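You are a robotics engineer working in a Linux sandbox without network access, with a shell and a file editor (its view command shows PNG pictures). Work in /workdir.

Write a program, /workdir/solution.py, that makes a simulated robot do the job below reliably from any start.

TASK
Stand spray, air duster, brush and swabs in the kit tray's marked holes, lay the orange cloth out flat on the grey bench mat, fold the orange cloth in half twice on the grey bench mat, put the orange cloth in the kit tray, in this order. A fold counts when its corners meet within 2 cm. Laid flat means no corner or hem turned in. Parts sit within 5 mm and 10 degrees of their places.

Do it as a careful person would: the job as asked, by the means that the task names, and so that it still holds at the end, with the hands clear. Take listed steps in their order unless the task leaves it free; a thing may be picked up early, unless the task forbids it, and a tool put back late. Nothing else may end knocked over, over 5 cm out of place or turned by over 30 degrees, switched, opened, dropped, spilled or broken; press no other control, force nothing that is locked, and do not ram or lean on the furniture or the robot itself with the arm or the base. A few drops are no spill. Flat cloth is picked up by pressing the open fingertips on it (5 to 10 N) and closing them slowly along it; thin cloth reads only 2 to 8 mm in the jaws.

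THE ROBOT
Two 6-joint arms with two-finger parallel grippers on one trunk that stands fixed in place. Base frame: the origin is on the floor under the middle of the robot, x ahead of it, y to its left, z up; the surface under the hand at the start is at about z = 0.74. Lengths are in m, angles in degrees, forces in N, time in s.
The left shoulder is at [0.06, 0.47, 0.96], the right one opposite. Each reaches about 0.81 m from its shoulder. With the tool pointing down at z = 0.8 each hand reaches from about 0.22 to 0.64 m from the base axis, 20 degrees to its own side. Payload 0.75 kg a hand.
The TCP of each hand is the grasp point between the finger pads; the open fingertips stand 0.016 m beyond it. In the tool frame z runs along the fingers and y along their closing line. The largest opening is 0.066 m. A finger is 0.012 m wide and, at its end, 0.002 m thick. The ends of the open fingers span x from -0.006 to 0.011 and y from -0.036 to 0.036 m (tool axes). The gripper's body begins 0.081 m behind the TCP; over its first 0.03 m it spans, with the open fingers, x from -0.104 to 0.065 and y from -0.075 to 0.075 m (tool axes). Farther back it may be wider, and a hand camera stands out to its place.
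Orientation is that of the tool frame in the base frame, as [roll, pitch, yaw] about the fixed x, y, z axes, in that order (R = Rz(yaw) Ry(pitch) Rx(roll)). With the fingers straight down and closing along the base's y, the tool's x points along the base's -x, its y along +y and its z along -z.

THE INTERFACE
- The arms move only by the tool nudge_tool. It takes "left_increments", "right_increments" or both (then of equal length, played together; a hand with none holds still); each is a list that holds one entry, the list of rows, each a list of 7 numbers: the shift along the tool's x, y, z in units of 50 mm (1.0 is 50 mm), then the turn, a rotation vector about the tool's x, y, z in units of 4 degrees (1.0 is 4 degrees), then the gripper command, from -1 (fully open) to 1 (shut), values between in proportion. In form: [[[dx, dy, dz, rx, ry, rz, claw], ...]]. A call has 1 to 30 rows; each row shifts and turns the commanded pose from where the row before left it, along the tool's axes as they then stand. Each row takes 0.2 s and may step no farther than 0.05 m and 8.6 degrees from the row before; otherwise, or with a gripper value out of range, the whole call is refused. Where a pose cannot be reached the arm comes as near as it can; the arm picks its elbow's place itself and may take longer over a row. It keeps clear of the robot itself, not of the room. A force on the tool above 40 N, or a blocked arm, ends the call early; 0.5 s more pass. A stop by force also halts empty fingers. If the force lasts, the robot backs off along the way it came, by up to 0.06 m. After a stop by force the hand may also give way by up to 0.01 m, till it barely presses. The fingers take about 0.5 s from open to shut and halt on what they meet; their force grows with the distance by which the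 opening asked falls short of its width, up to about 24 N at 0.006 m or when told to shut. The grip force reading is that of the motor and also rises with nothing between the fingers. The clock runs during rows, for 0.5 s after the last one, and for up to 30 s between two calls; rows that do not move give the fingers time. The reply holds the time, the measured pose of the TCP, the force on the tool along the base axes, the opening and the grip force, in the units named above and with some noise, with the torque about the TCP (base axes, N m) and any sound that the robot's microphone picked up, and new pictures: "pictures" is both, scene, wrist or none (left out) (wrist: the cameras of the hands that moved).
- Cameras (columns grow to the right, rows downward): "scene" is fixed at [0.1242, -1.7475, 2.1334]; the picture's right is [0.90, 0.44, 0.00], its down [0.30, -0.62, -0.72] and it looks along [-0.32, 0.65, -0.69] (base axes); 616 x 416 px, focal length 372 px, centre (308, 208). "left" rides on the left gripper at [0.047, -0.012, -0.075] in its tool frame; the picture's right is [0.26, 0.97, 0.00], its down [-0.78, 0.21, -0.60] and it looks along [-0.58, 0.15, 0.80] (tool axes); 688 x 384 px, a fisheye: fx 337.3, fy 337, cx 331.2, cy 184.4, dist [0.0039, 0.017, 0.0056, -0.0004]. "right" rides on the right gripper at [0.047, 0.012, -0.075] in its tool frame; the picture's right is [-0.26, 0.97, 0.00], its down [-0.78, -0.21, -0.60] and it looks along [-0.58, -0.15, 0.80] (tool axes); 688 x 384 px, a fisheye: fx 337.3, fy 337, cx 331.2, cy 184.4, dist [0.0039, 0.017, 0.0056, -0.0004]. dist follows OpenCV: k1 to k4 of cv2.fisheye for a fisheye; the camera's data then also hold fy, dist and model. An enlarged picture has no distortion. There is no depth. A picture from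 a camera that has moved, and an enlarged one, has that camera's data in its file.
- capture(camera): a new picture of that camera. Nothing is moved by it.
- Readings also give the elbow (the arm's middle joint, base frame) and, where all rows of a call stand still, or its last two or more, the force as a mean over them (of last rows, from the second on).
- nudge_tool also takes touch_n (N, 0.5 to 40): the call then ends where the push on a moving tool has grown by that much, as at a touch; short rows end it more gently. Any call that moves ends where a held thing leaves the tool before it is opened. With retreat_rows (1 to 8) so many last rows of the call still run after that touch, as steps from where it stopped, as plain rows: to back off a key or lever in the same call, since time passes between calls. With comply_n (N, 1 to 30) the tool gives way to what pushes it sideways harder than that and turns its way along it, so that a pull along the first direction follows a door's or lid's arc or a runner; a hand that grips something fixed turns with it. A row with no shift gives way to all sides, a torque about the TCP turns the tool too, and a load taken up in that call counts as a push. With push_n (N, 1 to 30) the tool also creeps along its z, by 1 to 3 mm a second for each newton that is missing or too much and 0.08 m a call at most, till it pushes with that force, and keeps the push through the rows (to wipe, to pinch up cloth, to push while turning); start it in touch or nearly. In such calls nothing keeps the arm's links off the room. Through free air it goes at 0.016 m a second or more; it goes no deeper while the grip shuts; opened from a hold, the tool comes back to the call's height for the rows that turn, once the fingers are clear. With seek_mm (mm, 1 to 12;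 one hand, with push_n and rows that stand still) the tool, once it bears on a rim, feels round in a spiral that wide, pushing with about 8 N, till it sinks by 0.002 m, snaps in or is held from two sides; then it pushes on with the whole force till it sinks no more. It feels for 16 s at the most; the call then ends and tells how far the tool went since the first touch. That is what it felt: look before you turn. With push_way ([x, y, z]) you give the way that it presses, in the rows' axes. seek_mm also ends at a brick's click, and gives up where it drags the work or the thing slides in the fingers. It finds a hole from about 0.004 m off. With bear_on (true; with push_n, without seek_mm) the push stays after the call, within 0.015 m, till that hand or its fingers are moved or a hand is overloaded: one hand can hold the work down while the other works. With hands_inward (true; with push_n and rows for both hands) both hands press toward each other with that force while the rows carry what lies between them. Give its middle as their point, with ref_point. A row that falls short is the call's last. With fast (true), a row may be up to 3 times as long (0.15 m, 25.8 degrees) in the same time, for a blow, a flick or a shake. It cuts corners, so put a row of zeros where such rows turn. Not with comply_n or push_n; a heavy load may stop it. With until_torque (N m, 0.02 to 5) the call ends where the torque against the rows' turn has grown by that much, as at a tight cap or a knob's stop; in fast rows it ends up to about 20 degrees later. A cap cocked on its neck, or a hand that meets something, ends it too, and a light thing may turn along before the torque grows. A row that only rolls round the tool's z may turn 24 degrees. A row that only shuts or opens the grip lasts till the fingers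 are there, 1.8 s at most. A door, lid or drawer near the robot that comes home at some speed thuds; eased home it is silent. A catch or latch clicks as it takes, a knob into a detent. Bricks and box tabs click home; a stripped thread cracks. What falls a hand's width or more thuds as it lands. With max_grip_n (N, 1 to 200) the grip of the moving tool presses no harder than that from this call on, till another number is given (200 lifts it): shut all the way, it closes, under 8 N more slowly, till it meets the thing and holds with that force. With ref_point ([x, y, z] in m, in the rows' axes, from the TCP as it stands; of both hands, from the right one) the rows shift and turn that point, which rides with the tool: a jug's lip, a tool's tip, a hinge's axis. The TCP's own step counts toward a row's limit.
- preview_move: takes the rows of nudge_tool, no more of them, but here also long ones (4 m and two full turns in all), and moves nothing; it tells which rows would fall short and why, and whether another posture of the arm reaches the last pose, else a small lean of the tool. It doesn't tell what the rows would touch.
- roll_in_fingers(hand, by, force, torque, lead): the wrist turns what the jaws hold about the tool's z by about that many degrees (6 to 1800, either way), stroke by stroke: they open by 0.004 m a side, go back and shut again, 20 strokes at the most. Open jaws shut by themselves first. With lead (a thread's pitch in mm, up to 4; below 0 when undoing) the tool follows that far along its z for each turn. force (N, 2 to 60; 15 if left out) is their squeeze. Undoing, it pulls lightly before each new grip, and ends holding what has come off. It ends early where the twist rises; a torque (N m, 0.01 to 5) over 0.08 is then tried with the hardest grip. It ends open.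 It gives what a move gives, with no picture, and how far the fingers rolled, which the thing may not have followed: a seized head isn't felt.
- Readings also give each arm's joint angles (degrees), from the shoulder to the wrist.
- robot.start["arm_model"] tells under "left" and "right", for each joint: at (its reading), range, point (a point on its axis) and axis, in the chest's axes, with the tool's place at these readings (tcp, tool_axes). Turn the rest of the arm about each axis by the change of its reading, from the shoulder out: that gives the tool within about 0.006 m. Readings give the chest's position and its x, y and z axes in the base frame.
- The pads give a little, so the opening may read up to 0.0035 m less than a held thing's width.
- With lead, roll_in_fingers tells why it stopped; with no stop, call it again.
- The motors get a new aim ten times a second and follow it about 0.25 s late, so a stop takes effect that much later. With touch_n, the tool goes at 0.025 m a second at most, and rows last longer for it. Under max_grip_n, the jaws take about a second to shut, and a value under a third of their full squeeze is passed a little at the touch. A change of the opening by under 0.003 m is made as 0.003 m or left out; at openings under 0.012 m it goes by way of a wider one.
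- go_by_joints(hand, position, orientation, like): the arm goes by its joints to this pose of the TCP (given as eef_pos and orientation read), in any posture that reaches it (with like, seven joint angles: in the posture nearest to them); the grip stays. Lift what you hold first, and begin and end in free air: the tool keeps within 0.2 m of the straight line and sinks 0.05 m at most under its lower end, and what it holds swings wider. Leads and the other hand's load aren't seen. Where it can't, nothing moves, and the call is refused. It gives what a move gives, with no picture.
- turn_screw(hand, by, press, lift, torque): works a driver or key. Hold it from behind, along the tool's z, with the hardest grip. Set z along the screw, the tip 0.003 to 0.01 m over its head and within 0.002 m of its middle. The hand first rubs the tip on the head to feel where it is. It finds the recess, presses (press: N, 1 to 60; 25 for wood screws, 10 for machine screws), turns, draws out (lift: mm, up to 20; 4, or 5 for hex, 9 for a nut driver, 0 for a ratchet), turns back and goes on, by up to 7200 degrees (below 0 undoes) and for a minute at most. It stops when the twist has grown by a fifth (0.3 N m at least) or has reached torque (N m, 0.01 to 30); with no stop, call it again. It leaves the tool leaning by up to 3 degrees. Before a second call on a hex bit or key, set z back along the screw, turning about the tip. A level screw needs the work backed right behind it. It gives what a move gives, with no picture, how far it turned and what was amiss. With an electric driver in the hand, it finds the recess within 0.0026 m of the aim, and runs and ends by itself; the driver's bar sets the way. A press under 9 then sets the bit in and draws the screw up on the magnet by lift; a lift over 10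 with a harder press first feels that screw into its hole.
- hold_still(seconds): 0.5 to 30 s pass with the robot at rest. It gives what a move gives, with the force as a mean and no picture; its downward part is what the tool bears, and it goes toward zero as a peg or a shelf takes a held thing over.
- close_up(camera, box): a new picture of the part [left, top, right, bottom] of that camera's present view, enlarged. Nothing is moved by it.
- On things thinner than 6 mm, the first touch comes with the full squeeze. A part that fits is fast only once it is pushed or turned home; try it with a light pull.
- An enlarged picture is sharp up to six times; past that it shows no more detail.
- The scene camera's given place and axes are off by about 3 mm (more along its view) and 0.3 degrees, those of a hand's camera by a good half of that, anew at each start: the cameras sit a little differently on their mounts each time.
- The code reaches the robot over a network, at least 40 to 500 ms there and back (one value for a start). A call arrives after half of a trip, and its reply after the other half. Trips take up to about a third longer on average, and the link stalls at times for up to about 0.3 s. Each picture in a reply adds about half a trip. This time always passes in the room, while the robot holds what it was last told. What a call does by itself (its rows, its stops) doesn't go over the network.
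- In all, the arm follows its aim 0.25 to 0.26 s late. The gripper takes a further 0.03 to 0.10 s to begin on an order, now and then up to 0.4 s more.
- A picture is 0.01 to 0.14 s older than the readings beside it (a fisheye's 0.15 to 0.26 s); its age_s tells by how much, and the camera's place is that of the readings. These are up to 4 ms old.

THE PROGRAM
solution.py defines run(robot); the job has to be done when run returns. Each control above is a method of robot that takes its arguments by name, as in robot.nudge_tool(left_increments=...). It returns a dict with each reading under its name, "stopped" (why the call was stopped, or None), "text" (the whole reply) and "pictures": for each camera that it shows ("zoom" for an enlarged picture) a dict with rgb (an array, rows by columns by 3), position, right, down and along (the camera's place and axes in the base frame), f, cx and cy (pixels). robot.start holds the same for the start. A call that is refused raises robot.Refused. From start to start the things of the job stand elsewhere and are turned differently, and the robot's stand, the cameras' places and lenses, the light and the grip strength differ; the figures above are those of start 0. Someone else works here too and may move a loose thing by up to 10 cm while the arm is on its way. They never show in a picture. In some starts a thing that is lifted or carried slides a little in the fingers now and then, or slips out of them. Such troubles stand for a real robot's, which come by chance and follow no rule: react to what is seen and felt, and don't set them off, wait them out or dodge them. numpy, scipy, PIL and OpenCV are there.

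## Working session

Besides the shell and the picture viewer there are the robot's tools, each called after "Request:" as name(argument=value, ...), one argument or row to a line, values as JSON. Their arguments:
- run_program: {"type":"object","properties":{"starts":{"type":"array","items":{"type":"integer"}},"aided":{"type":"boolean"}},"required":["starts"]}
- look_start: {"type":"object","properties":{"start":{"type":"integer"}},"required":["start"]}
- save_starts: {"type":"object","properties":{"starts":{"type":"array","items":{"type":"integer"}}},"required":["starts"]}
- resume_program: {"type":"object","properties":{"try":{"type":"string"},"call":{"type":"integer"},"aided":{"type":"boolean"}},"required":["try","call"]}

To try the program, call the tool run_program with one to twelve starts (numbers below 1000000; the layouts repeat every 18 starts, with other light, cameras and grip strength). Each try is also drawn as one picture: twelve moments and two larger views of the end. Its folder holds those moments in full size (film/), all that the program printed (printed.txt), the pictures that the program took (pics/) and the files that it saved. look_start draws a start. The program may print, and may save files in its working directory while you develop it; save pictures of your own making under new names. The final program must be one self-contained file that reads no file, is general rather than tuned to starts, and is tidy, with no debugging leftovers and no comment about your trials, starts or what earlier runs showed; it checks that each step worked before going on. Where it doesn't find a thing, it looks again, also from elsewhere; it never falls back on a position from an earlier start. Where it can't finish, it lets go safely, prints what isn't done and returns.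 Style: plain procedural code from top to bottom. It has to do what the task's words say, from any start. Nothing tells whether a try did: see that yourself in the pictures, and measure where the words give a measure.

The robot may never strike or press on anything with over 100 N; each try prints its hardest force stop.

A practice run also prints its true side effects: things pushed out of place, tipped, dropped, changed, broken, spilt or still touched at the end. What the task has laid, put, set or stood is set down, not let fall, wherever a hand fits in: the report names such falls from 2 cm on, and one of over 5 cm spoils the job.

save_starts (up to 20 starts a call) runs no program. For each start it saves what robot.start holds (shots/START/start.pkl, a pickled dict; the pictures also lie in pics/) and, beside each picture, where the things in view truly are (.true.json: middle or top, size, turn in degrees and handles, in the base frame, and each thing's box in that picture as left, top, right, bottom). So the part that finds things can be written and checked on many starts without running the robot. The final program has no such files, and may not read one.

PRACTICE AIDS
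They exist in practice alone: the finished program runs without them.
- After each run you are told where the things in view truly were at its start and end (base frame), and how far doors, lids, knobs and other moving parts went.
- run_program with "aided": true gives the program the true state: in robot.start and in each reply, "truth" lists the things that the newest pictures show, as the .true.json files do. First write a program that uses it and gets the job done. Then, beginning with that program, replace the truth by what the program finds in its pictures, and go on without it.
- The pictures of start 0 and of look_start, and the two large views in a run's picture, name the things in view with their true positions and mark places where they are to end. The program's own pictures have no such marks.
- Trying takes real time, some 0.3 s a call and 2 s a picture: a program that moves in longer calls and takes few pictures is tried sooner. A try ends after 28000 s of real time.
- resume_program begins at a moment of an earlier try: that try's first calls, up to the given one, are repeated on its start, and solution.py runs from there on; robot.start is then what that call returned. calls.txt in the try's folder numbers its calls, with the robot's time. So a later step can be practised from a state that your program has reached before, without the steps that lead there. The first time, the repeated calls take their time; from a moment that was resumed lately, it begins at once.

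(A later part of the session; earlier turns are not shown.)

```bash
cd /workdir; ls dev/src; wc -l dev/src/*; cat dev/steer.py; cat dev/e35.py
```

```text
p10_base.py
p20_move.py
p30_look.py
p35_survey.py
p40_things.py
p45_room.py
p50_items.py
p60_outline.py
p65_pinch.py
p70_cloth.py
p80_run.py
   195 dev/src/p10_base.py
   118 dev/src/p20_move.py
   353 dev/src/p30_look.py
    34 dev/src/p35_survey.py
   186 dev/src/p40_things.py
   147 dev/src/p45_room.py
   438 dev/src/p50_items.py
    73 dev/src/p60_outline.py
   238 dev/src/p65_pinch.py
   344 dev/src/p70_cloth.py
    59 dev/src/p80_run.py
  2185 total
def steer(paths, step=0.025, each=None):
    last = {hand: (tip(hand), pose(hand)[1]) for hand in paths}
    for goals in zip(*paths.values()):
        goals = dict(zip(paths, goals))
        count = 1 + int(max(max(norm(point - last[hand][0]) / step, norm(turn_between(last[hand][1], axes)) / 0.12) for hand, (point, axes) in goals.items()))
        for share in np.arange(1, count + 1) / count:
            rows = {}
            for hand, goal in goals.items():
                wanted, now = motor_pose(hand, *leaning(hand, *between(hand, last[hand], goal, [share])[0])), reading(hand)
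                position, axes = world.command[hand]
                rows[hand] = [(position + part * (wanted[0] - now[0]), turn(part * turn_between(now[1], wanted[1])) @ axes, world.jaws[hand]) for part in (0.5, 1)]
            stopped = send(rows)
            if stopped and "left the tool" not in stopped:
                raise Missed(stopped)
            pat('steer')
        if each: each()
        last = goals


def lay_trial(v):
    holds = {"left": tool(-90, 10), "right": tool(-90, -20)}
    half = v.get('half', 0.069)
    there = (0.0, 0.04, 0.0)
    pat('hang')
    def places(way):
        return {hand: [(to_base(there, (x - lead * (hand == 'left'), SIDE[hand] * half, z)), turn((0, -np.radians(pitch[index]), 0)) @ holds[hand]) for x, z, lead, *pitch in way] for index, hand in enumerate(HANDS)}
    for row in v.get('fast', []):
        glide(places([row]), 0.025)
        pat('fast')
        if row[1] < 0.88: look('left', WIDE)
    if v.get('way'): steer(places(v['way']), each=lambda: look('left', WIDE))
    for hand in HANDS:
        world.jaws[hand] = 0.008
    set_jaws({hand: 0.03 for hand in HANDS}, rows=4, rest=2)
    look('left', WIDE)
    glide({hand: [(tip(hand) - 0.02 * pose(hand)[1][:, 2] + 0.03 * UP, pose(hand)[1])] for hand in HANDS}, 0.015)
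    look('left', WIDE)
    pat('released')


def stow_trial(v):
    shape = see_cloth((0.44, 0.04), 3, 0.34)
    pat('before')
    hand = 'right'
    corners = four_corners(shape).corners
    ahead = np.cross(unit(corners[1] - corners[0]), UP)
    edge = on_outline(shape, corners[:2].mean(0), ahead)
    park('left')
    world.jaws[hand] = 0.054
    hover({hand: (edge - v.get('inset', 0.018) * ahead, tool(bearing(ahead) % 360 - 270, 0, 9))}, TABLE + 0.02)
    shut([hand], 7, -v.get('drift', 0.45) * ahead)
    log('swept', opening(hand), (tip(hand) - edge) * 1000, force(hand))
    pat('swept')
    look(hand, WIDE)
    way = [to_base(world.tray, point) for point in v['way']]
    way.insert(0, at_height(tip(hand) + 0.03 * unit(way[0] - tip(hand)), tip(hand)[2] + 0.03))
    path, tail = [], tip(hand) - 0.1 * ahead
    for first, second in zip([tip(hand)] + way, way):
        for point in np.linspace(first, second, 20):
            ahead = unit(at_height(point - tail, 0))
            tail = point - 0.1 * ahead
        path.append((second, tool(bearing(ahead) % 360 - 270, 0, 5)))
    steer({hand: path}, 0.03, lambda: film(tip(hand), 0.13))
    unpinch([hand], 0.04)
    pat('released')
    views = watch(to_base(world.tray, (-0.04, 0.06, 0)), 0.4, [hand])
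    report(silhouette(views, TABLE + 0.016))
    pat('end')


def run(robot):
    resumed(robot)
    stock()
    v = variant()
    if 'lay' in v: lay_trial(v['lay'])
    if 'stow' in v: stow_trial(v['stow'])
```

```bash
cd /workdir; cat dev/src/p65*.py
```

```text
# ---------------------------------------------------------------- handling cloth
# Here a hand's place is that of its fingertips, with the tool's axes.

FINGERTIP = np.array([0.0035, 0, TIP])
WRIST_POINTS = box_points((-0.03, 0.03), (-0.03, 0.03), (-0.23, -0.11))[::3]
ABOVE_ALL = 0.90
PINCH = 0.045


def tip(hand):
    position, axes = pose(hand)
    return position + axes @ FINGERTIP


def tip_pose(point, axes):
    return np.asarray(point, float) - axes @ FINGERTIP, axes


def leaning(hand, point, axes):
    """The pose with the fingertips at a point and the tool leant toward the shoulder no more than reach asks."""
    hinge = np.cross(unit(at_height(point - SHOULDER[hand], 0)), UP)
    options = []
    for lean in np.radians(sorted(range(-30, 76, 2), key=lambda angle: abs(angle - 0.1))):
        goal = tip_pose(point, turn(hinge * lean) @ axes)
        options.append((ease(hand, *goal), goal))
        if options[-1][0] > 2:
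            break
    return max(options, key=lambda option: option[0])[1]


def glide(paths, step=0.035, rest=0):
    """Takes the fingertips of one hand or both through lists of places, leaning the tools as reach asks."""
    last = {hand: (tip(hand), pose(hand)[1]) for hand in paths}
    poses = {hand: [] for hand in paths}
    for goals in zip(*paths.values()):
        goals = {hand: (np.asarray(point, float), axes) for hand, (point, axes) in zip(paths, goals)}
        count = 1 + int(max(max(norm(point - last[hand][0]) / (1.9 * step),
                                norm(tool_angles(hand, axes) - tool_angles(hand, last[hand][1])) / 14)
                            for hand, (point, axes) in goals.items()))
        for hand, goal in goals.items():
            poses[hand] += [leaning(hand, *each) for each in between(hand, last[hand], goal, np.arange(1, count + 1) / count)]
        last = goals
    for _ in range(4):
        stopped = move(poses, step, rest)
        if not stopped:
            return
        # Cloth that shifts in the jaws ends a call, though it may well be held still.
        if "left the tool" not in stopped:
            break
        done = np.argmin(sum(norm([position - pose(hand)[0] for position, _ in path]) for hand, path in poses.items()))
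        poses = {hand: path[done:] for hand, path in poses.items()}
    raise Missed(stopped)


def hands_gap(left, right):
    clouds = [swept(np.vstack([hand_points(0.03)[::2], WRIST_POINTS]), [each])[0] for each in (left, right)]
    return norm(clouds[0][:, None] - clouds[1]).min()


def watching(hand, centre, distance):
    """A place from which the hand's camera has a point in the middle of what the fingers leave free."""
    hinge = np.cross(unit(at_height(centre - SHOULDER[hand], 0) - [0.1, 0, 0]), UP)
    for lean in range(14, 50, 2):
        axes = turn(hinge * np.radians(lean)) @ tool(-10 * SIDE[hand])
        position = centre - axes @ (CAMERA + [-0.1 * distance, 0, distance])
        if ease(hand, position, axes) > 3:
            break
    return position + axes @ FINGERTIP, axes


def watch(centre, distance, hands=HANDS):
    """Pictures of a place on the bench from above."""
    paths = {}
    for hand in hands:
        world.jaws[hand] = OPEN
        paths[hand] = [(at_height(tip(hand), max(tip(hand)[2], ABOVE_ALL)), pose(hand)[1]),
                       watching(hand, at_height(centre, TABLE) + [0, 0.045 * SIDE[hand], 0], distance)]
    glide(paths, 0.045, rest=2)
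    return [look(hand, OVERVIEW) for hand in hands]


def see_cloth(centre, layers=1, distance=0.47):
    """The cloth's silhouette; where it isn't wholly in view, the hands look from elsewhere too."""
    views = []
    for places in (STOCK_LOOKS, SURVEY[1:5], SECOND_SURVEY):
        DEV.tag = "layers%d" % layers  #DEV
        views += watch(centre, distance)
        DEV.tag = ""  #DEV
        shape = silhouette(views, TABLE + 0.004 * layers)
        if shape is None:
            views += look_round(places)
            shape = silhouette(views, TABLE + 0.004 * layers)
        if shape is not None:
            report(shape)  #DEV
            if shape.whole or places is SECOND_SURVEY:
                return shape
            centre, distance = shape.middle, 0.5
    raise Failed("the orange cloth was not found")


def bear_down(hands, newtons):
    """Lowers the fingertips until they press with about this force."""
    for _ in range(12):
        rows = {}
        for hand in hands:
            short = newtons - force(hand)[2]
            if short > 0.2 * newtons:
                position, axes = world.command[hand]
                way = UP + 0.5 * unit(at_height(position - SHOULDER[hand], 0)) * (short > 2.5 and force(hand)[2] > 2.5)
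                rows[hand] = [(position - way * min(0.004, short * 0.0006), axes, world.jaws[hand])]
        if not rows:
            return
        send(rows)


def hover(goals, z):
    """Brings the fingertips to just over their places, from straight above."""
    paths = {}
    for hand, (point, axes) in goals.items():
        level = max(tip(hand)[2], z + 0.02) if norm((tip(hand) - point)[:2]) < 0.07 else ABOVE_ALL
        paths[hand] = [(at_height(tip(hand), max(tip(hand)[2], level)), pose(hand)[1]),
                       (at_height(point, min(level, ABOVE_ALL)), axes), (at_height(point, min(level, z + 0.05)), axes)]
    glide(paths, 0.04)
    poses = {hand: tip_pose(at_height(point, z), axes) for hand, (point, axes) in goals.items()}
    stopped = move({hand: [(position + 0.008 * UP, axes)] for hand, (position, axes) in poses.items()}, 0.02)
    if stopped or move({hand: [(position + (position - pose(hand)[0]) * [1, 1, 0], axes)]
                        for hand, (position, axes) in poses.items()}, 0.02):
        raise Missed("the way down to the cloth is blocked")


def shut(hands, push, drift=np.zeros(3)):
    """Shuts the jaws slowly while they press on the cloth; the tool drifts by this much for each metre that they close."""
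    for _ in range(4):
        bear_down(hands, push)
        width = max(opening(hand) for hand in hands)
        widths = [*np.arange(width - 0.005, 0.011, -0.005), 0.0]
        if not send({hand: [(world.command[hand][0] + drift * max(width - max(each, 0.012), 0), world.command[hand][1], each)
                            for each in widths] for hand in hands}):
            return


def holds_cloth(hand):
    return 0.0012 < opening(hand) < 0.03


def pinch(goals, width=PINCH, push=9, layers=1):
    """Pinches up the cloth at the given places and lifts it a little."""
    for more in range(3):
        for hand in goals:
            world.jaws[hand] = min(width + 0.007 * more, OPEN)
        hover(goals, TABLE + 0.006 * layers)
        bear_down(goals, push + 2 * more)
        log("down", [(hand, (tip(hand) - at_height(goals[hand][0], TABLE)) * 1000, force(hand)[2]) for hand in goals])  #DEV
        shut(goals, push + 2 * more)
        glide({hand: [(tip(hand) + 0.025 * UP, axes)] for hand, (_, axes) in goals.items()}, 0.012)
        log("pinched", [opening(hand) for hand in goals])  #DEV
        goals = {hand: goal for hand, goal in goals.items() if not holds_cloth(hand)}
        if not goals:
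            return
    raise Missed("the cloth could not be pinched")


def unpinch(hands, width=0.035):
    """Opens the jaws gently and draws them back off the cloth."""
    for hand in hands:
        world.jaws[hand] = max(opening(hand), 0.008)
    set_jaws({hand: width for hand in hands}, rows=round(width / 0.007))
    glide({hand: [(tip(hand) - 0.05 * pose(hand)[1][:, 2] + 0.01 * UP, pose(hand)[1])] for hand in hands}, 0.015)


def stroke(plan, width, layers=1, step=0.04):
    """Slides the fingertips of one hand or both from a start to an end, pressing lightly. They stay down."""
    for hand in plan:
        world.jaws[hand] = width
    hover({hand: (start, axes) for hand, (start, _, axes) in plan.items()}, TABLE + 0.003 * (layers + 1))
    for _ in range(10):
        bear_down(plan, 4)
        paths = {}
        log("stroke", [(((end - tip(hand))[:2] * 1000).round(1).tolist(), round(float(tip(hand)[2]) * 1000, 1), float(force(hand)[2])) for hand, (_, end, _) in plan.items()], truth_now() if layers > 1 else "")  #DEV
        for hand, (start, end, _) in plan.items():
            way, rest = unit(end - start), at_height(end - tip(hand), 0)
            if rest @ way > 0.1 * norm(end - start):
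                position, axes = true_pose(hand, *world.command[hand])
                shift = way * min(rest @ way + 0.001, step) + 0.7 * (rest - way * (rest @ way))
                paths[hand] = [(position + shift + np.clip(force(hand)[2] - 6, 0, 5) * 0.0006 * UP, axes)]
        if not paths or move(paths, 0.01):
            return


def drop_cloth():
    """Lowers whatever cloth is still held as far as there is room, and lets go of it."""
    for hand in HANDS:
        if world.jaws[hand] == 0:
            for drop in np.arange(tip(hand)[2] - TABLE - 0.03, 0, -0.02):
                goal = leaning(hand, tip(hand) - drop * UP, pose(hand)[1])
                if ease(hand, *goal) > 0 and route_margin(hand, [pose(hand), goal], hand_points(OPEN), None) > -0.01:
                    move({hand: [goal]}, 0.02)
                    break
    set_jaws({hand: max(world.jaws[hand], PINCH) for hand in HANDS}, rows=3)


def feasible(hand, poses, width):
    """Whether a hand with this opening can take these poses, clear of everything but the cloth."""
    return (min(ease(hand, position + lift * UP, axes) for position, axes in poses for lift in (0, 0.02)) > 3
            and room(swept(np.vstack([hand_points(width), WRIST_POINTS]), poses)).min() > 0.012)


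def pinches(hand, shape, point, hem):
    """Ways to pinch the cloth close to a point of its outline, the best first: those that close across the hem."""
    near = level_grid(point[:2] - 0.06, point[:2] + 0.06, TABLE, CELL).reshape(-1, 3)
    found = []
    for yaw in np.arange(-165, 166, 15) - 45 * SIDE[hand]:
        half = heading(yaw + 90) * PINCH / 2
        fits = near[np.minimum(depth_in(shape, near + half), depth_in(shape, near - half)) > 0.009]
        if not len(fits):
            continue
        centre = fits[np.argmin(norm(fits - point))]
        for pitch in (0, 10, -10, 20, -20, 30, 40):
            goal = tip_pose(centre, tool(yaw, pitch))
            if feasible(hand, [goal], PINCH + 0.01):
                cost = (norm(centre - point) + 0.025 * (heading(yaw + 90) @ unit(hem)) ** 2 + 0.0001 * abs(pitch - 5)
                        + 0.00008 * max(0, abs(yaw + 45 * SIDE[hand]) - 60))
                found.append(Bag(cost=cost, point=centre, yaw=yaw, axes=goal[1], tips=(centre + half, centre - half)))
                break
    return sorted(found, key=lambda each: each.cost)


def carry_cloth(frame, way, holds, step=0.03, rest=0):
    """Takes both hands along a frame's x, one to each side.

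    A row of the way: x, z, half their span, and the pitch of both or of each.
    """
    glide({hand: [(to_base(frame, (x, SIDE[hand] * half, z)),
                   turn(UP * frame[2]) @ turn((0, -np.radians(pitch[-index]), 0)) @ holds[hand])
                  for x, z, half, *pitch in way] for index, hand in enumerate(HANDS)}, step, rest)
    log("carried", [opening(hand) for hand in HANDS], [(tip(hand) * 1000).round().astype(int).tolist() for hand in HANDS], truth_now())  #DEV
```

```bash
cd /workdir; cat dev/src/p70*.py; cat dev/src/p80*.py
```

```text
# ---------------------------------------------------------------- laying the cloth out

def tray_side():
    """The y of the tray's left side."""
    return to_base(world.tray, box_points(*((-half, half) for half in TRAY_HALF), (0, 0)))[:, 1].max()


def work_centre():
    return np.array([0.43, max(0.0, tray_side() + 0.21), TABLE])


def plan_lift(shape, hem):
    """The best pinches for both hands at the ends of a stretch of the outline, or None."""
    plans = []
    for ends in (hem.ends, hem.ends[::-1]):
        if abs(90 - bearing(ends[0] - ends[1]) % 360) > 120 and bearing(ends[0] - ends[1]) % 360 < 330:
            continue
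        ways = [pinches(hand, shape, end, ends[0] - ends[1])[:10] for hand, end in zip(HANDS, ends)]
        for grips in sorted(product(*ways), key=lambda pair: pair[0].cost + pair[1].cost):
            across = grips[0].point - grips[1].point
            swing = (270 - bearing(across)) % 360 - 180
            if (all(abs(grip.yaw + swing + 45 * SIDE[hand]) < 135 for hand, grip in zip(HANDS, grips))
                    and hands_gap(*(tip_pose(grip.point, grip.axes) for grip in grips)) > 0.03):
                outward = np.cross(across, UP) @ (shape.middle - grips[0].point) < 0
                span = min(norm(first - second) for first in grips[0].tips for second in grips[1].tips)
                plans.append(Bag(grips=dict(zip(HANDS, grips)), swing=swing, outward=outward,
                                 half=(span + hem.length - norm(ends[0] - ends[1])) / 2 + 0.005,
                                 loss=0.5 * (grips[0].cost + grips[1].cost) + 0.0001 * abs(swing) + 0.012 * outward))
                break
    return min(plans, key=lambda plan: plan.loss, default=None)


def lift_and_lay(plan):
    """Hangs the cloth from both hands and draws it out over the mat, with the held hem leading."""
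    pinch({hand: (grip.point, grip.axes) for hand, grip in plan.grips.items()})
    glide({hand: [(at_height(grip.point, ABOVE_ALL), grip.axes)] for hand, grip in plan.grips.items()}, 0.03)
    holds = {hand: tool(grip.yaw + plan.swing) for hand, grip in plan.grips.items()}
    frame, half = (0.0, work_centre()[1], 0.0), plan.half
    aside = frame[1] - half - SHOULDER["right"][1]
    if plan.outward:
        far = min(0.61, SHOULDER["right"][0] + np.sqrt(0.68 ** 2 - aside ** 2))
        hang = [(0.40, 0.99, half - 0.01, 0), (0.25, 1.05, half, 0)]
        lay = [(0.29, 1.02, half, 0), (0.34, 0.97, half, 0), (far - 0.1, 0.83, half, 15), (far, 0.762, half, 25)]
    else:
        far = min(0.66, SHOULDER["right"][0] + np.sqrt(0.715 ** 2 - aside ** 2))
        near = max(0.28, world.mat[0] - MAT_HALF[0] + 0.065)
        hang = [(0.45, 1.0, half - 0.01, 0), (far, 1.05, half, 30)]
        lay = [(far - 0.06, 1.015, half, 25), (near + 0.12, 0.84, half, 0), (near + 0.045, 0.785, half, -20),
               (near, 0.762, half, -25)]
    carry_cloth(frame, hang, holds, rest=2)
    film((0.48, frame[1], 0.9), tag="hang")  #DEV
    carry_cloth(frame, lay, holds)
    unpinch(HANDS, 0.03)
    return to_base(frame, [(lay[-1][0], side * half, TABLE) for side in (1, -1)])


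def plan_stroke(shape):
    """The longest way to draw the open cloth along by the corners of its near or its far hem, or None."""
    form = four_corners(shape)
    if shape.cover < 0.83 or form.sides.min() < 0.25 or abs(form.turned) > 15:
        return None
    along = unit(form.corners[1:3].sum(0) - form.corners[::3].sum(0))
    for length, (way, ends) in product((0.08, 0.065, 0.05, 0.035), ((1, [2, 1]), (-1, [3, 0]))):
        corners, plan = form.corners[ends], {}
        for hand, corner in zip(HANDS, corners):
            outward = np.cross(UP, along) * SIDE[hand]
            near = level_grid(corner[:2] - 0.05, corner[:2] + 0.05, TABLE, CELL).reshape(-1, 3)
            start = near[np.argmin(norm(near - corner + 0.018 * (way * along + outward)) + (depth_in(shape, near) < 0.015))]
            end = corners.mean(0) + length * way * along + (CLOTH / 2 + 0.004) * outward + start - corner
            for pitch, yaw in product(way * np.array([10, 20, 30]), SIDE[hand] * np.array([0, -30, -60])):
                axes = tool(yaw, pitch)
                if hand not in plan and feasible(hand, [tip_pose(point, axes) for point in np.linspace(start, end, 3)], 0.02):
                    plan[hand] = start, end, axes
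        if (len(plan) == 2 and norm(corners[0] - corners[1]) > 0.275 and form.bends[ends].min() > 50
                and (abs(to_frame(world.mat, [end for _, end, _ in plan.values()])[:, :2]) < np.subtract(MAT_HALF, 0.035)).all()):
            return plan
    return None


def stroke_out(plan):
    """Slides the cloth along under the fingertips, which pulls out ripples and unrolls what is tucked under behind."""
    stroke(plan, 0.014)
    glide({hand: [(tip(hand) + 0.05 * UP, axes)] for hand, (_, _, axes) in plan.items()}, 0.02)


def fetch(shape):
    """Draws the cloth toward the middle of the free mat with one hand."""
    shift = work_centre() - shape.middle
    for point in sorted(shape.outline[::12], key=lambda point: -point @ shift):
        end = np.clip(point + shift, (0.3, work_centre()[1] - 0.12, 0), (0.58, work_centre()[1] + 0.2, 1))
        for hand in sorted(HANDS, key=lambda hand: norm(end - SHOULDER[hand])):
            for grip in pinches(hand, shape, point, np.zeros(3))[:1] if norm((end - SHOULDER[hand])[:2]) < 0.68 else ():
                log("fetch", hand, grip.point, end)  #DEV
                park(OTHER[hand])
                pinch({hand: (grip.point, grip.axes)})
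                high = ABOVE_ALL if room(np.linspace(grip.point, end, 12) + 0.04 * UP).min() < 0.06 else TABLE + 0.04
                glide({hand: [(at_height(grip.point, high), grip.axes), (at_height(end, high), grip.axes),
                              (at_height(end, TABLE + 0.018), grip.axes)]}, 0.025)
                unpinch([hand])
                return
    raise Failed("no hand can get at the orange cloth")


def on_mat(shape):
    return (abs(to_frame(world.mat, shape.outline)[:, :2]) < MAT_HALF).all() and room(shape.outline + 0.01 * UP).min() > 0


def lies_flat(shape, slack):
    """Whether the cloth lies square to the robot as a full square, with no corner or hem turned in."""
    form = four_corners(shape)
    return (on_mat(shape) and abs(form.turned) < 20
            and shape.cover > 0.95 - 2 * slack and form.bends.min() > 61 - 500 * slack and form.dent < 0.012 + slack
            and form.sides.min() > CLOTH - 0.013 - slack and form.diagonals.min() > np.sqrt(2) * CLOTH - 0.014 - slack)


def lay_anew(shape, tried):
    """Lifts the cloth by its likeliest hem and lays it, or else fetches it nearer. Returns where the held hem lies."""
    hems = likely_hems(shape)
    # A stretch that was held last time, or missed, without the cloth coming open is less likely a hem.
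    for hem in hems:
        hem.score -= (norm(tried[:, :, None] - hem.ends).min(1).max(1) < 0.07).sum() * (0.08 if shape.cover < 0.85 else 0.02)
    hems = sorted(hems, key=lambda hem: -hem.score)[:5]
    value, plan = -1, None
    for hem in hems:
        option = plan_lift(shape, hem) if hem.score - 0.03 > value else None
        if option and hem.score - option.loss > value:
            value, plan = hem.score - option.loss, option
    log("hems", [(round(float(each.score), 3), each.ends[:, :2].round(3).tolist()) for each in hems[:3]], value, plan and (round(float(plan.swing)), bool(plan.outward), float(plan.half), [(g.point[:2].round(3).tolist(), int(g.yaw)) for g in plan.grips.values()]))  #DEV
    if plan is None or (value < hems[0].score - 0.09 and norm(shape.middle - work_centre()) > 0.06 and not world.fetched):
        world.fetched = True
        fetch(shape)
        return tried[:0]
    world.fetched = False
    try:
        return lift_and_lay(plan)[None]
    except Missed as trouble:
        log("MISSED", trouble)  #DEV
        drop_cloth()
        return np.vstack([tried, [[grip.point for grip in plan.grips.values()]]])


def lay_out(shape):
    """Lays the cloth anew and strokes it out until it is flat. Returns its silhouette."""
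    tried, strokes, world.fetched = np.empty((0, 2, 3)), 0, False
    for attempt in range(30):
        if lies_flat(shape, 0.001 * np.clip(attempt - 5, 0, 8)) and len(plan_first_fold(shape)) == 2:
            return shape
        DEV.attempts = getattr(DEV, "attempts", 0) + 1  #DEV
        if DEV.attempts > DEV.cap: break  #DEV
        plan = plan_stroke(shape) if strokes < 3 else None
        try:
            if plan:
                strokes += 1
                log("STROKE", [(a[:2].round(3).tolist(), b[:2].round(3).tolist(), tool_angles(h, c).round().tolist()) for h, (a, b, c) in plan.items()])  #DEV
                stroke_out(plan)
            else:
                strokes, tried = 0, lay_anew(shape, tried)
        except Missed as trouble:
            log("MISSED", trouble)  #DEV
            drop_cloth()
        shape = see_cloth(work_centre())
    raise Failed("the orange cloth could not be laid out flat")


# ---------------------------------------------------------------- folding
# Each fold is made by pinching both ends of its line, so that the halves hang side by side, and
# drawing them out over the mat. The half that ends on top tends to come out longer.

def on_outline(shape, point, way):
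    """Where the outline crosses the line that goes from inside through a point."""
    line = point + np.arange(-0.03, 0.03, 0.0005)[:, None] * way
    return line[max(np.count_nonzero(depth_in(shape, line) > CELL / 2) - 1, 0)]


def plan_first_fold(shape):
    """The pinches at the middles of the left and the right hem, as far as the hands can get there."""
    corners, plan = four_corners(shape).corners, {}
    middles = {"right": corners[:2].mean(0), "left": corners[2:].mean(0)}
    across = unit(middles["left"] - middles["right"])
    for hand, pitch in product(HANDS, (8, 16, 24, 32)):
        point = on_outline(shape, middles[hand], across * SIDE[hand]) - 0.018 * SIDE[hand] * across
        axes = tool(bearing(-SIDE[hand] * across), pitch)
        if hand not in plan and feasible(hand, [tip_pose(point, axes)], 0.05):
            plan[hand] = point, axes
    return plan


def frame_between(left, right):
    """The frame midway between two points, with the first on its left."""
    return (*(left + right)[:2] / 2, np.radians(bearing(left - right) - 90))


def fold_first(shape):
    """Folds the flat cloth into a strip that lies along x, its open side to the left. Returns its silhouette."""
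    plan = plan_first_fold(shape)
    pinch(plan, 0.05)
    log("held", [(tip(hand) * 1000).round().astype(int).tolist() for hand in HANDS], truth_now())  #DEV
    holds, half = {hand: tool(-90 * SIDE[hand], 8) for hand in HANDS}, CLOTH / 2 - 0.011
    carry_cloth(frame_between(*(plan[hand][0] for hand in HANDS)), [(0, 0.84, half, 0), (0, 0.91, half, 0)], holds, 0.025)
    there = (0.42, max(tray_side() + 0.215, min(0.11, world.mat[1] + MAT_HALF[1] - 0.135)), -np.pi / 2)
    carry_cloth((0.43, there[1], -np.pi / 4), [(-0.02, 0.915, half, 0)], holds)
    carry_cloth(there, [(-0.1, 0.91, half, 0)], holds, rest=3)
    holds["left"] = tool(-90, -20)
    carry_cloth(there, [(-0.065, 0.875, half, 0), (0.04, 0.785, half, 0), (0.085, 0.76, half, 0)], holds, 0.025)
    unpinch(HANDS)
    return see_cloth(there, 2, 0.42)


def sides_of(strip):
    """Points on the strip's closed and open side, at a fifth, half and four fifths of its length."""
    corners = four_corners(strip).corners
    across = np.cross(UP, unit(corners[1:3].sum(0) - corners[::3].sum(0)))
    return [np.array([on_outline(strip, near + share * (far - near), way * across) for share in (0.2, 0.5, 0.8)])
            for near, far, way in ((*corners[:2], -1), (*corners[:1:-1], 1))]


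def folded_once(shape):
    form, widths = four_corners(shape), norm(np.subtract(*sides_of(shape)))
    log("widths", widths)  #DEV
    return (on_mat(shape) and abs(form.sides[::2] - CLOTH).max() < 0.014 and 0.14 < widths.min() and widths.max() < 0.169
            and form.dent < 0.014 and form.bulge < 0.022 and abs(form.turned) < 12)


# The fingertips' run-up to the strip's lower hem: how far outside it and how high. They pass over
# the lower layer and push the upper one back.
RUN_UP = [(0.046, 0.05), (0.046, 0.035), (0.039, 0.018), (0.027, 0.010), (0.014, 0.008), (0.0, 0.008)]
PRESSED_LAYER = 0.0024


def outer_hem(point, outward):
    """Where the left hand's camera sees the cloth end, near a point of its outline."""
    steps = np.arange(-0.045, 0.025, 0.0005)
    grid = (at_height(point, TABLE + 0.003) + steps[:, None, None] * outward
            + np.linspace(-0.015, 0.015, 7)[:, None] * np.cross(UP, outward))
    covered = cloth_votes([look("left", NEAR)], grid)[0] > 0.5
    if not covered.any(0).all():
        raise Missed("the cloth's hem is not where it was")
    return point + outward * np.median(np.where(covered, steps[:, None], -1).max(0))


def take_lower_hem(opened, closed, axes):
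    """Pinches the strip's lower layer alone at its open side, while the right hand draws the upper one back.

    A pinch takes only what the fingertips touch; the upper layer rides on the lower.
    """
    across = unit(opened - closed)
    world.jaws["left"] = 0.044
    hover({"left": (opened + 0.03 * across, axes["left"])}, TABLE + 0.004)
    bear_down(["left"], 4)
    floor, inset, drawn = tip("left")[2], 0.011, 0.02
    start = closed + 0.026 * across
    for _ in range(4):
        glide({"left": [(at_height(tip("left"), TABLE + 0.03), axes["left"]), (opened + 0.02 * across + 0.07 * UP, axes["left"])]}, 0.02, rest=2)
        log("hem before", (outer_hem(opened, across) - opened) @ across)  #DEV
        if drawn:
            stroke({"right": (start, start - drawn * across, axes["right"])}, 0.047, 2, 0.015)
            start = at_height(tip("right"), TABLE)
        goal = outer_hem(opened, across) - inset * across
        log("hem after", (goal - opened) @ across + inset, truth_now())  #DEV
        for out, up in RUN_UP:
            settle({"left": tip_pose(at_height(goal + out * across, floor + up), axes["left"])}, tries=1)
        log("slid", (tip("left") - at_height(goal, floor)) * 1000)  #DEV
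        bear_down(["left"], 9)
        layers = round((tip("left")[2] - floor) / PRESSED_LAYER)
        log("lower", layers, (tip("left") - at_height(goal, floor)) * 1000, force("left"), truth_now())  #DEV
        look("left", WIDE)  #DEV
        if layers == 1:
            shut(["left"], 9)
            return
        inset, drawn = (inset + 0.005, 0.0) if layers < 1 else (inset, 0.007)
    raise Missed("the cloth's lower hem could not be bared")


def fold_second(shape):
    """Folds the strip into a square with its closed corner at the near right. Returns its silhouette."""
    closed, opened = (side[1] for side in sides_of(shape))
    holds = {"left": tool(-90, 10), "right": tool(-90, -20)}
    axes = {hand: turn(UP * frame_between(opened, closed)[2]) @ holds[hand] for hand in HANDS}
    log("sides", closed, opened)  #DEV
    take_lower_hem(opened, closed, axes)
    pinch({"right": (tip("right"), axes["right"])}, 0.047, layers=2)
    log("held", [opening(hand) for hand in HANDS], [(tip(hand) * 1000).round().astype(int).tolist() for hand in HANDS], truth_now())  #DEV
    if not holds_cloth("left"):
        raise Missed("the cloth's lower hem could not be pinched")
    half = norm((tip("left") - tip("right"))[:2]) / 2 + 0.003
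    carry_cloth(frame_between(*map(tip, HANDS)), [(0, 0.84, half, 0), (0, 0.93, half, 0)], holds, 0.025)
    there = (0.48, max(0.04, tray_side() + 0.2), 0.0)
    carry_cloth(there, [(0.085, 0.92, half, 15)], holds, rest=3)
    look("left", WIDE)  #DEV
    film((0.55, there[1], 0.85), 0.15, tag="hang2")  #DEV
    # The more the left hand trails, the less the layers shift as they bend at its jaws.
    carry_cloth(there, [(0.05, 0.885, half, 20, 15), (-0.055, 0.795, half, 40, 15), (-0.10, 0.772, half, 52, 15)], holds, 0.025)
    unpinch(HANDS)
    return see_cloth((0.45, there[1]), 3, 0.34)


def folded_twice(shape):
    form = four_corners(shape)
    return (0.135 < form.sides.min() and form.sides.max() < 0.172 and form.diagonals.max() < 0.232
            and max(form.dent, form.bulge) < 0.016)


# ---------------------------------------------------------------- putting the cloth in the tray

# The way of the cloth's closed corner in the tray's frame: over the left wall, then across the basin.
INTO_TRAY = [(-0.075, 0.16, 0.815), (-0.08, 0.10, 0.825), (-0.07, 0.03, 0.82), (-0.025, -0.04, 0.795), (0.025, -0.072, 0.765)]


def in_tray(shape):
    local = to_frame(world.tray, shape.outline)
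    return (local[:, :2] > -np.add(TRAY_HALF, 0.004)).all() and (local[:, :2] < (RACK_X[0] + 0.012, TRAY_HALF[1] + 0.004)).all()


def draw_into_tray(shape, ahead):
    """Takes the folded cloth by the closed corner, which points ahead, and draws it low over the tray's wall.

    It stays flat that way, so its layers keep their places. Returns its silhouette.
    """
    hand = "right"
    corner = max(four_corners(shape).corners, key=lambda point: point @ ahead)
    ahead = unit(corner - shape.middle)
    park("left")
    world.jaws[hand] = 0.054
    hover({hand: (corner - 0.025 * ahead, tool(bearing(ahead) % 360 - 270, 0, 8))}, TABLE + 0.02)
    shut([hand], 7, -0.45 * ahead)
    log("swept", opening(hand), (tip(hand) - corner) * 1000, truth_now())  #DEV
    way = [point for point in to_base(world.tray, INTO_TRAY) if point[1] < tip(hand)[1] - 0.02]
    way.insert(0, at_height(tip(hand) + 0.03 * unit(way[0] - tip(hand)), tip(hand)[2] + 0.035))
    path, tail = [], tip(hand) - 0.17 * ahead
    for first, second in zip([tip(hand)] + way, way):
        for point in np.linspace(first, second, 20):
            ahead = unit(at_height(point - tail, 0))
            tail = point - 0.17 * ahead
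        path.append((second, tool(bearing(ahead) % 360 - 270, np.interp(to_frame(world.tray, second)[0], (-0.07, 0.025), (0, 14)))))
    glide({hand: path}, 0.02)
    log("drawn", opening(hand), truth_now())  #DEV
    unpinch([hand], 0.04)
    views = watch(to_base(world.tray, (-0.04, 0.06, 0)), 0.4, [hand])
    film((world.tray[0] - 0.03, world.tray[1], 0.78), 0.15, "end")  #DEV
    shape = silhouette(views, TABLE + 0.016)
    report(shape)  #DEV
    return shape


# ---------------------------------------------------------------- the job

def fold_cloth(shape):
    """Lays the cloth out and folds it twice, beginning anew where a fold isn't true. Returns its silhouette."""
    for _ in range(6):
        world.done = len(ITEMS)
        shape = lay_out(shape)
        world.done += 1
        log("FLAT")  #DEV
        try:
            shape = fold_first(shape)
            if folded_once(shape):
                log("FOLDED1")  #DEV
                shape = fold_second(shape)
                if on_mat(shape) and folded_twice(shape):
                    log("FOLDED2")  #DEV
                    world.done += 1
                    return shape
        except Missed as trouble:
            log("MISSED", trouble)  #DEV
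            drop_cloth()
            shape = see_cloth(work_centre())
    raise Failed("the orange cloth could not be folded")


def put_cloth_away():
    world.heap = []
    park(*HANDS)
    shape = draw_into_tray(fold_cloth(see_cloth(work_centre())), heading(225))
    log("END", shape is not None and in_tray(shape), shape is not None and folded_twice(shape))  #DEV
    world.done += 1


def let_go_of_all():
    for hand in list(world.held):
        put_down(hand)
        world.jaws[hand] = OPEN
        move({hand: [pose(hand)]}, rest=3)
    drop_cloth()


def run(robot):
    robot = Spy(robot)  #DEV
    begin(robot)
    steps = ["stand the %s in its hole" % name for name in ITEMS]
    steps += ["lay the cloth out flat", "fold it twice", "put it in the kit tray"]
    try:
        take_stock(calibrate())
        log('calibrated', world.debug, world.mat, world.tray); pickle.dump((world.error, world.mat, world.tray, world.cast), open('cal.pkl', 'wb'))  #DEV
        for name in ITEMS:
            stand_item(name)
            world.done += 1
        log('ITEMS DONE')  #DEV
        put_cloth_away()
    except (Failed, robot.Refused) as trouble:
        log('FAILED', trouble)  #DEV
        print("Stopped because %s. Not done: %s." % (trouble, "; ".join(steps[world.done:])))
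        let_go_of_all()
    park(*HANDS)
```

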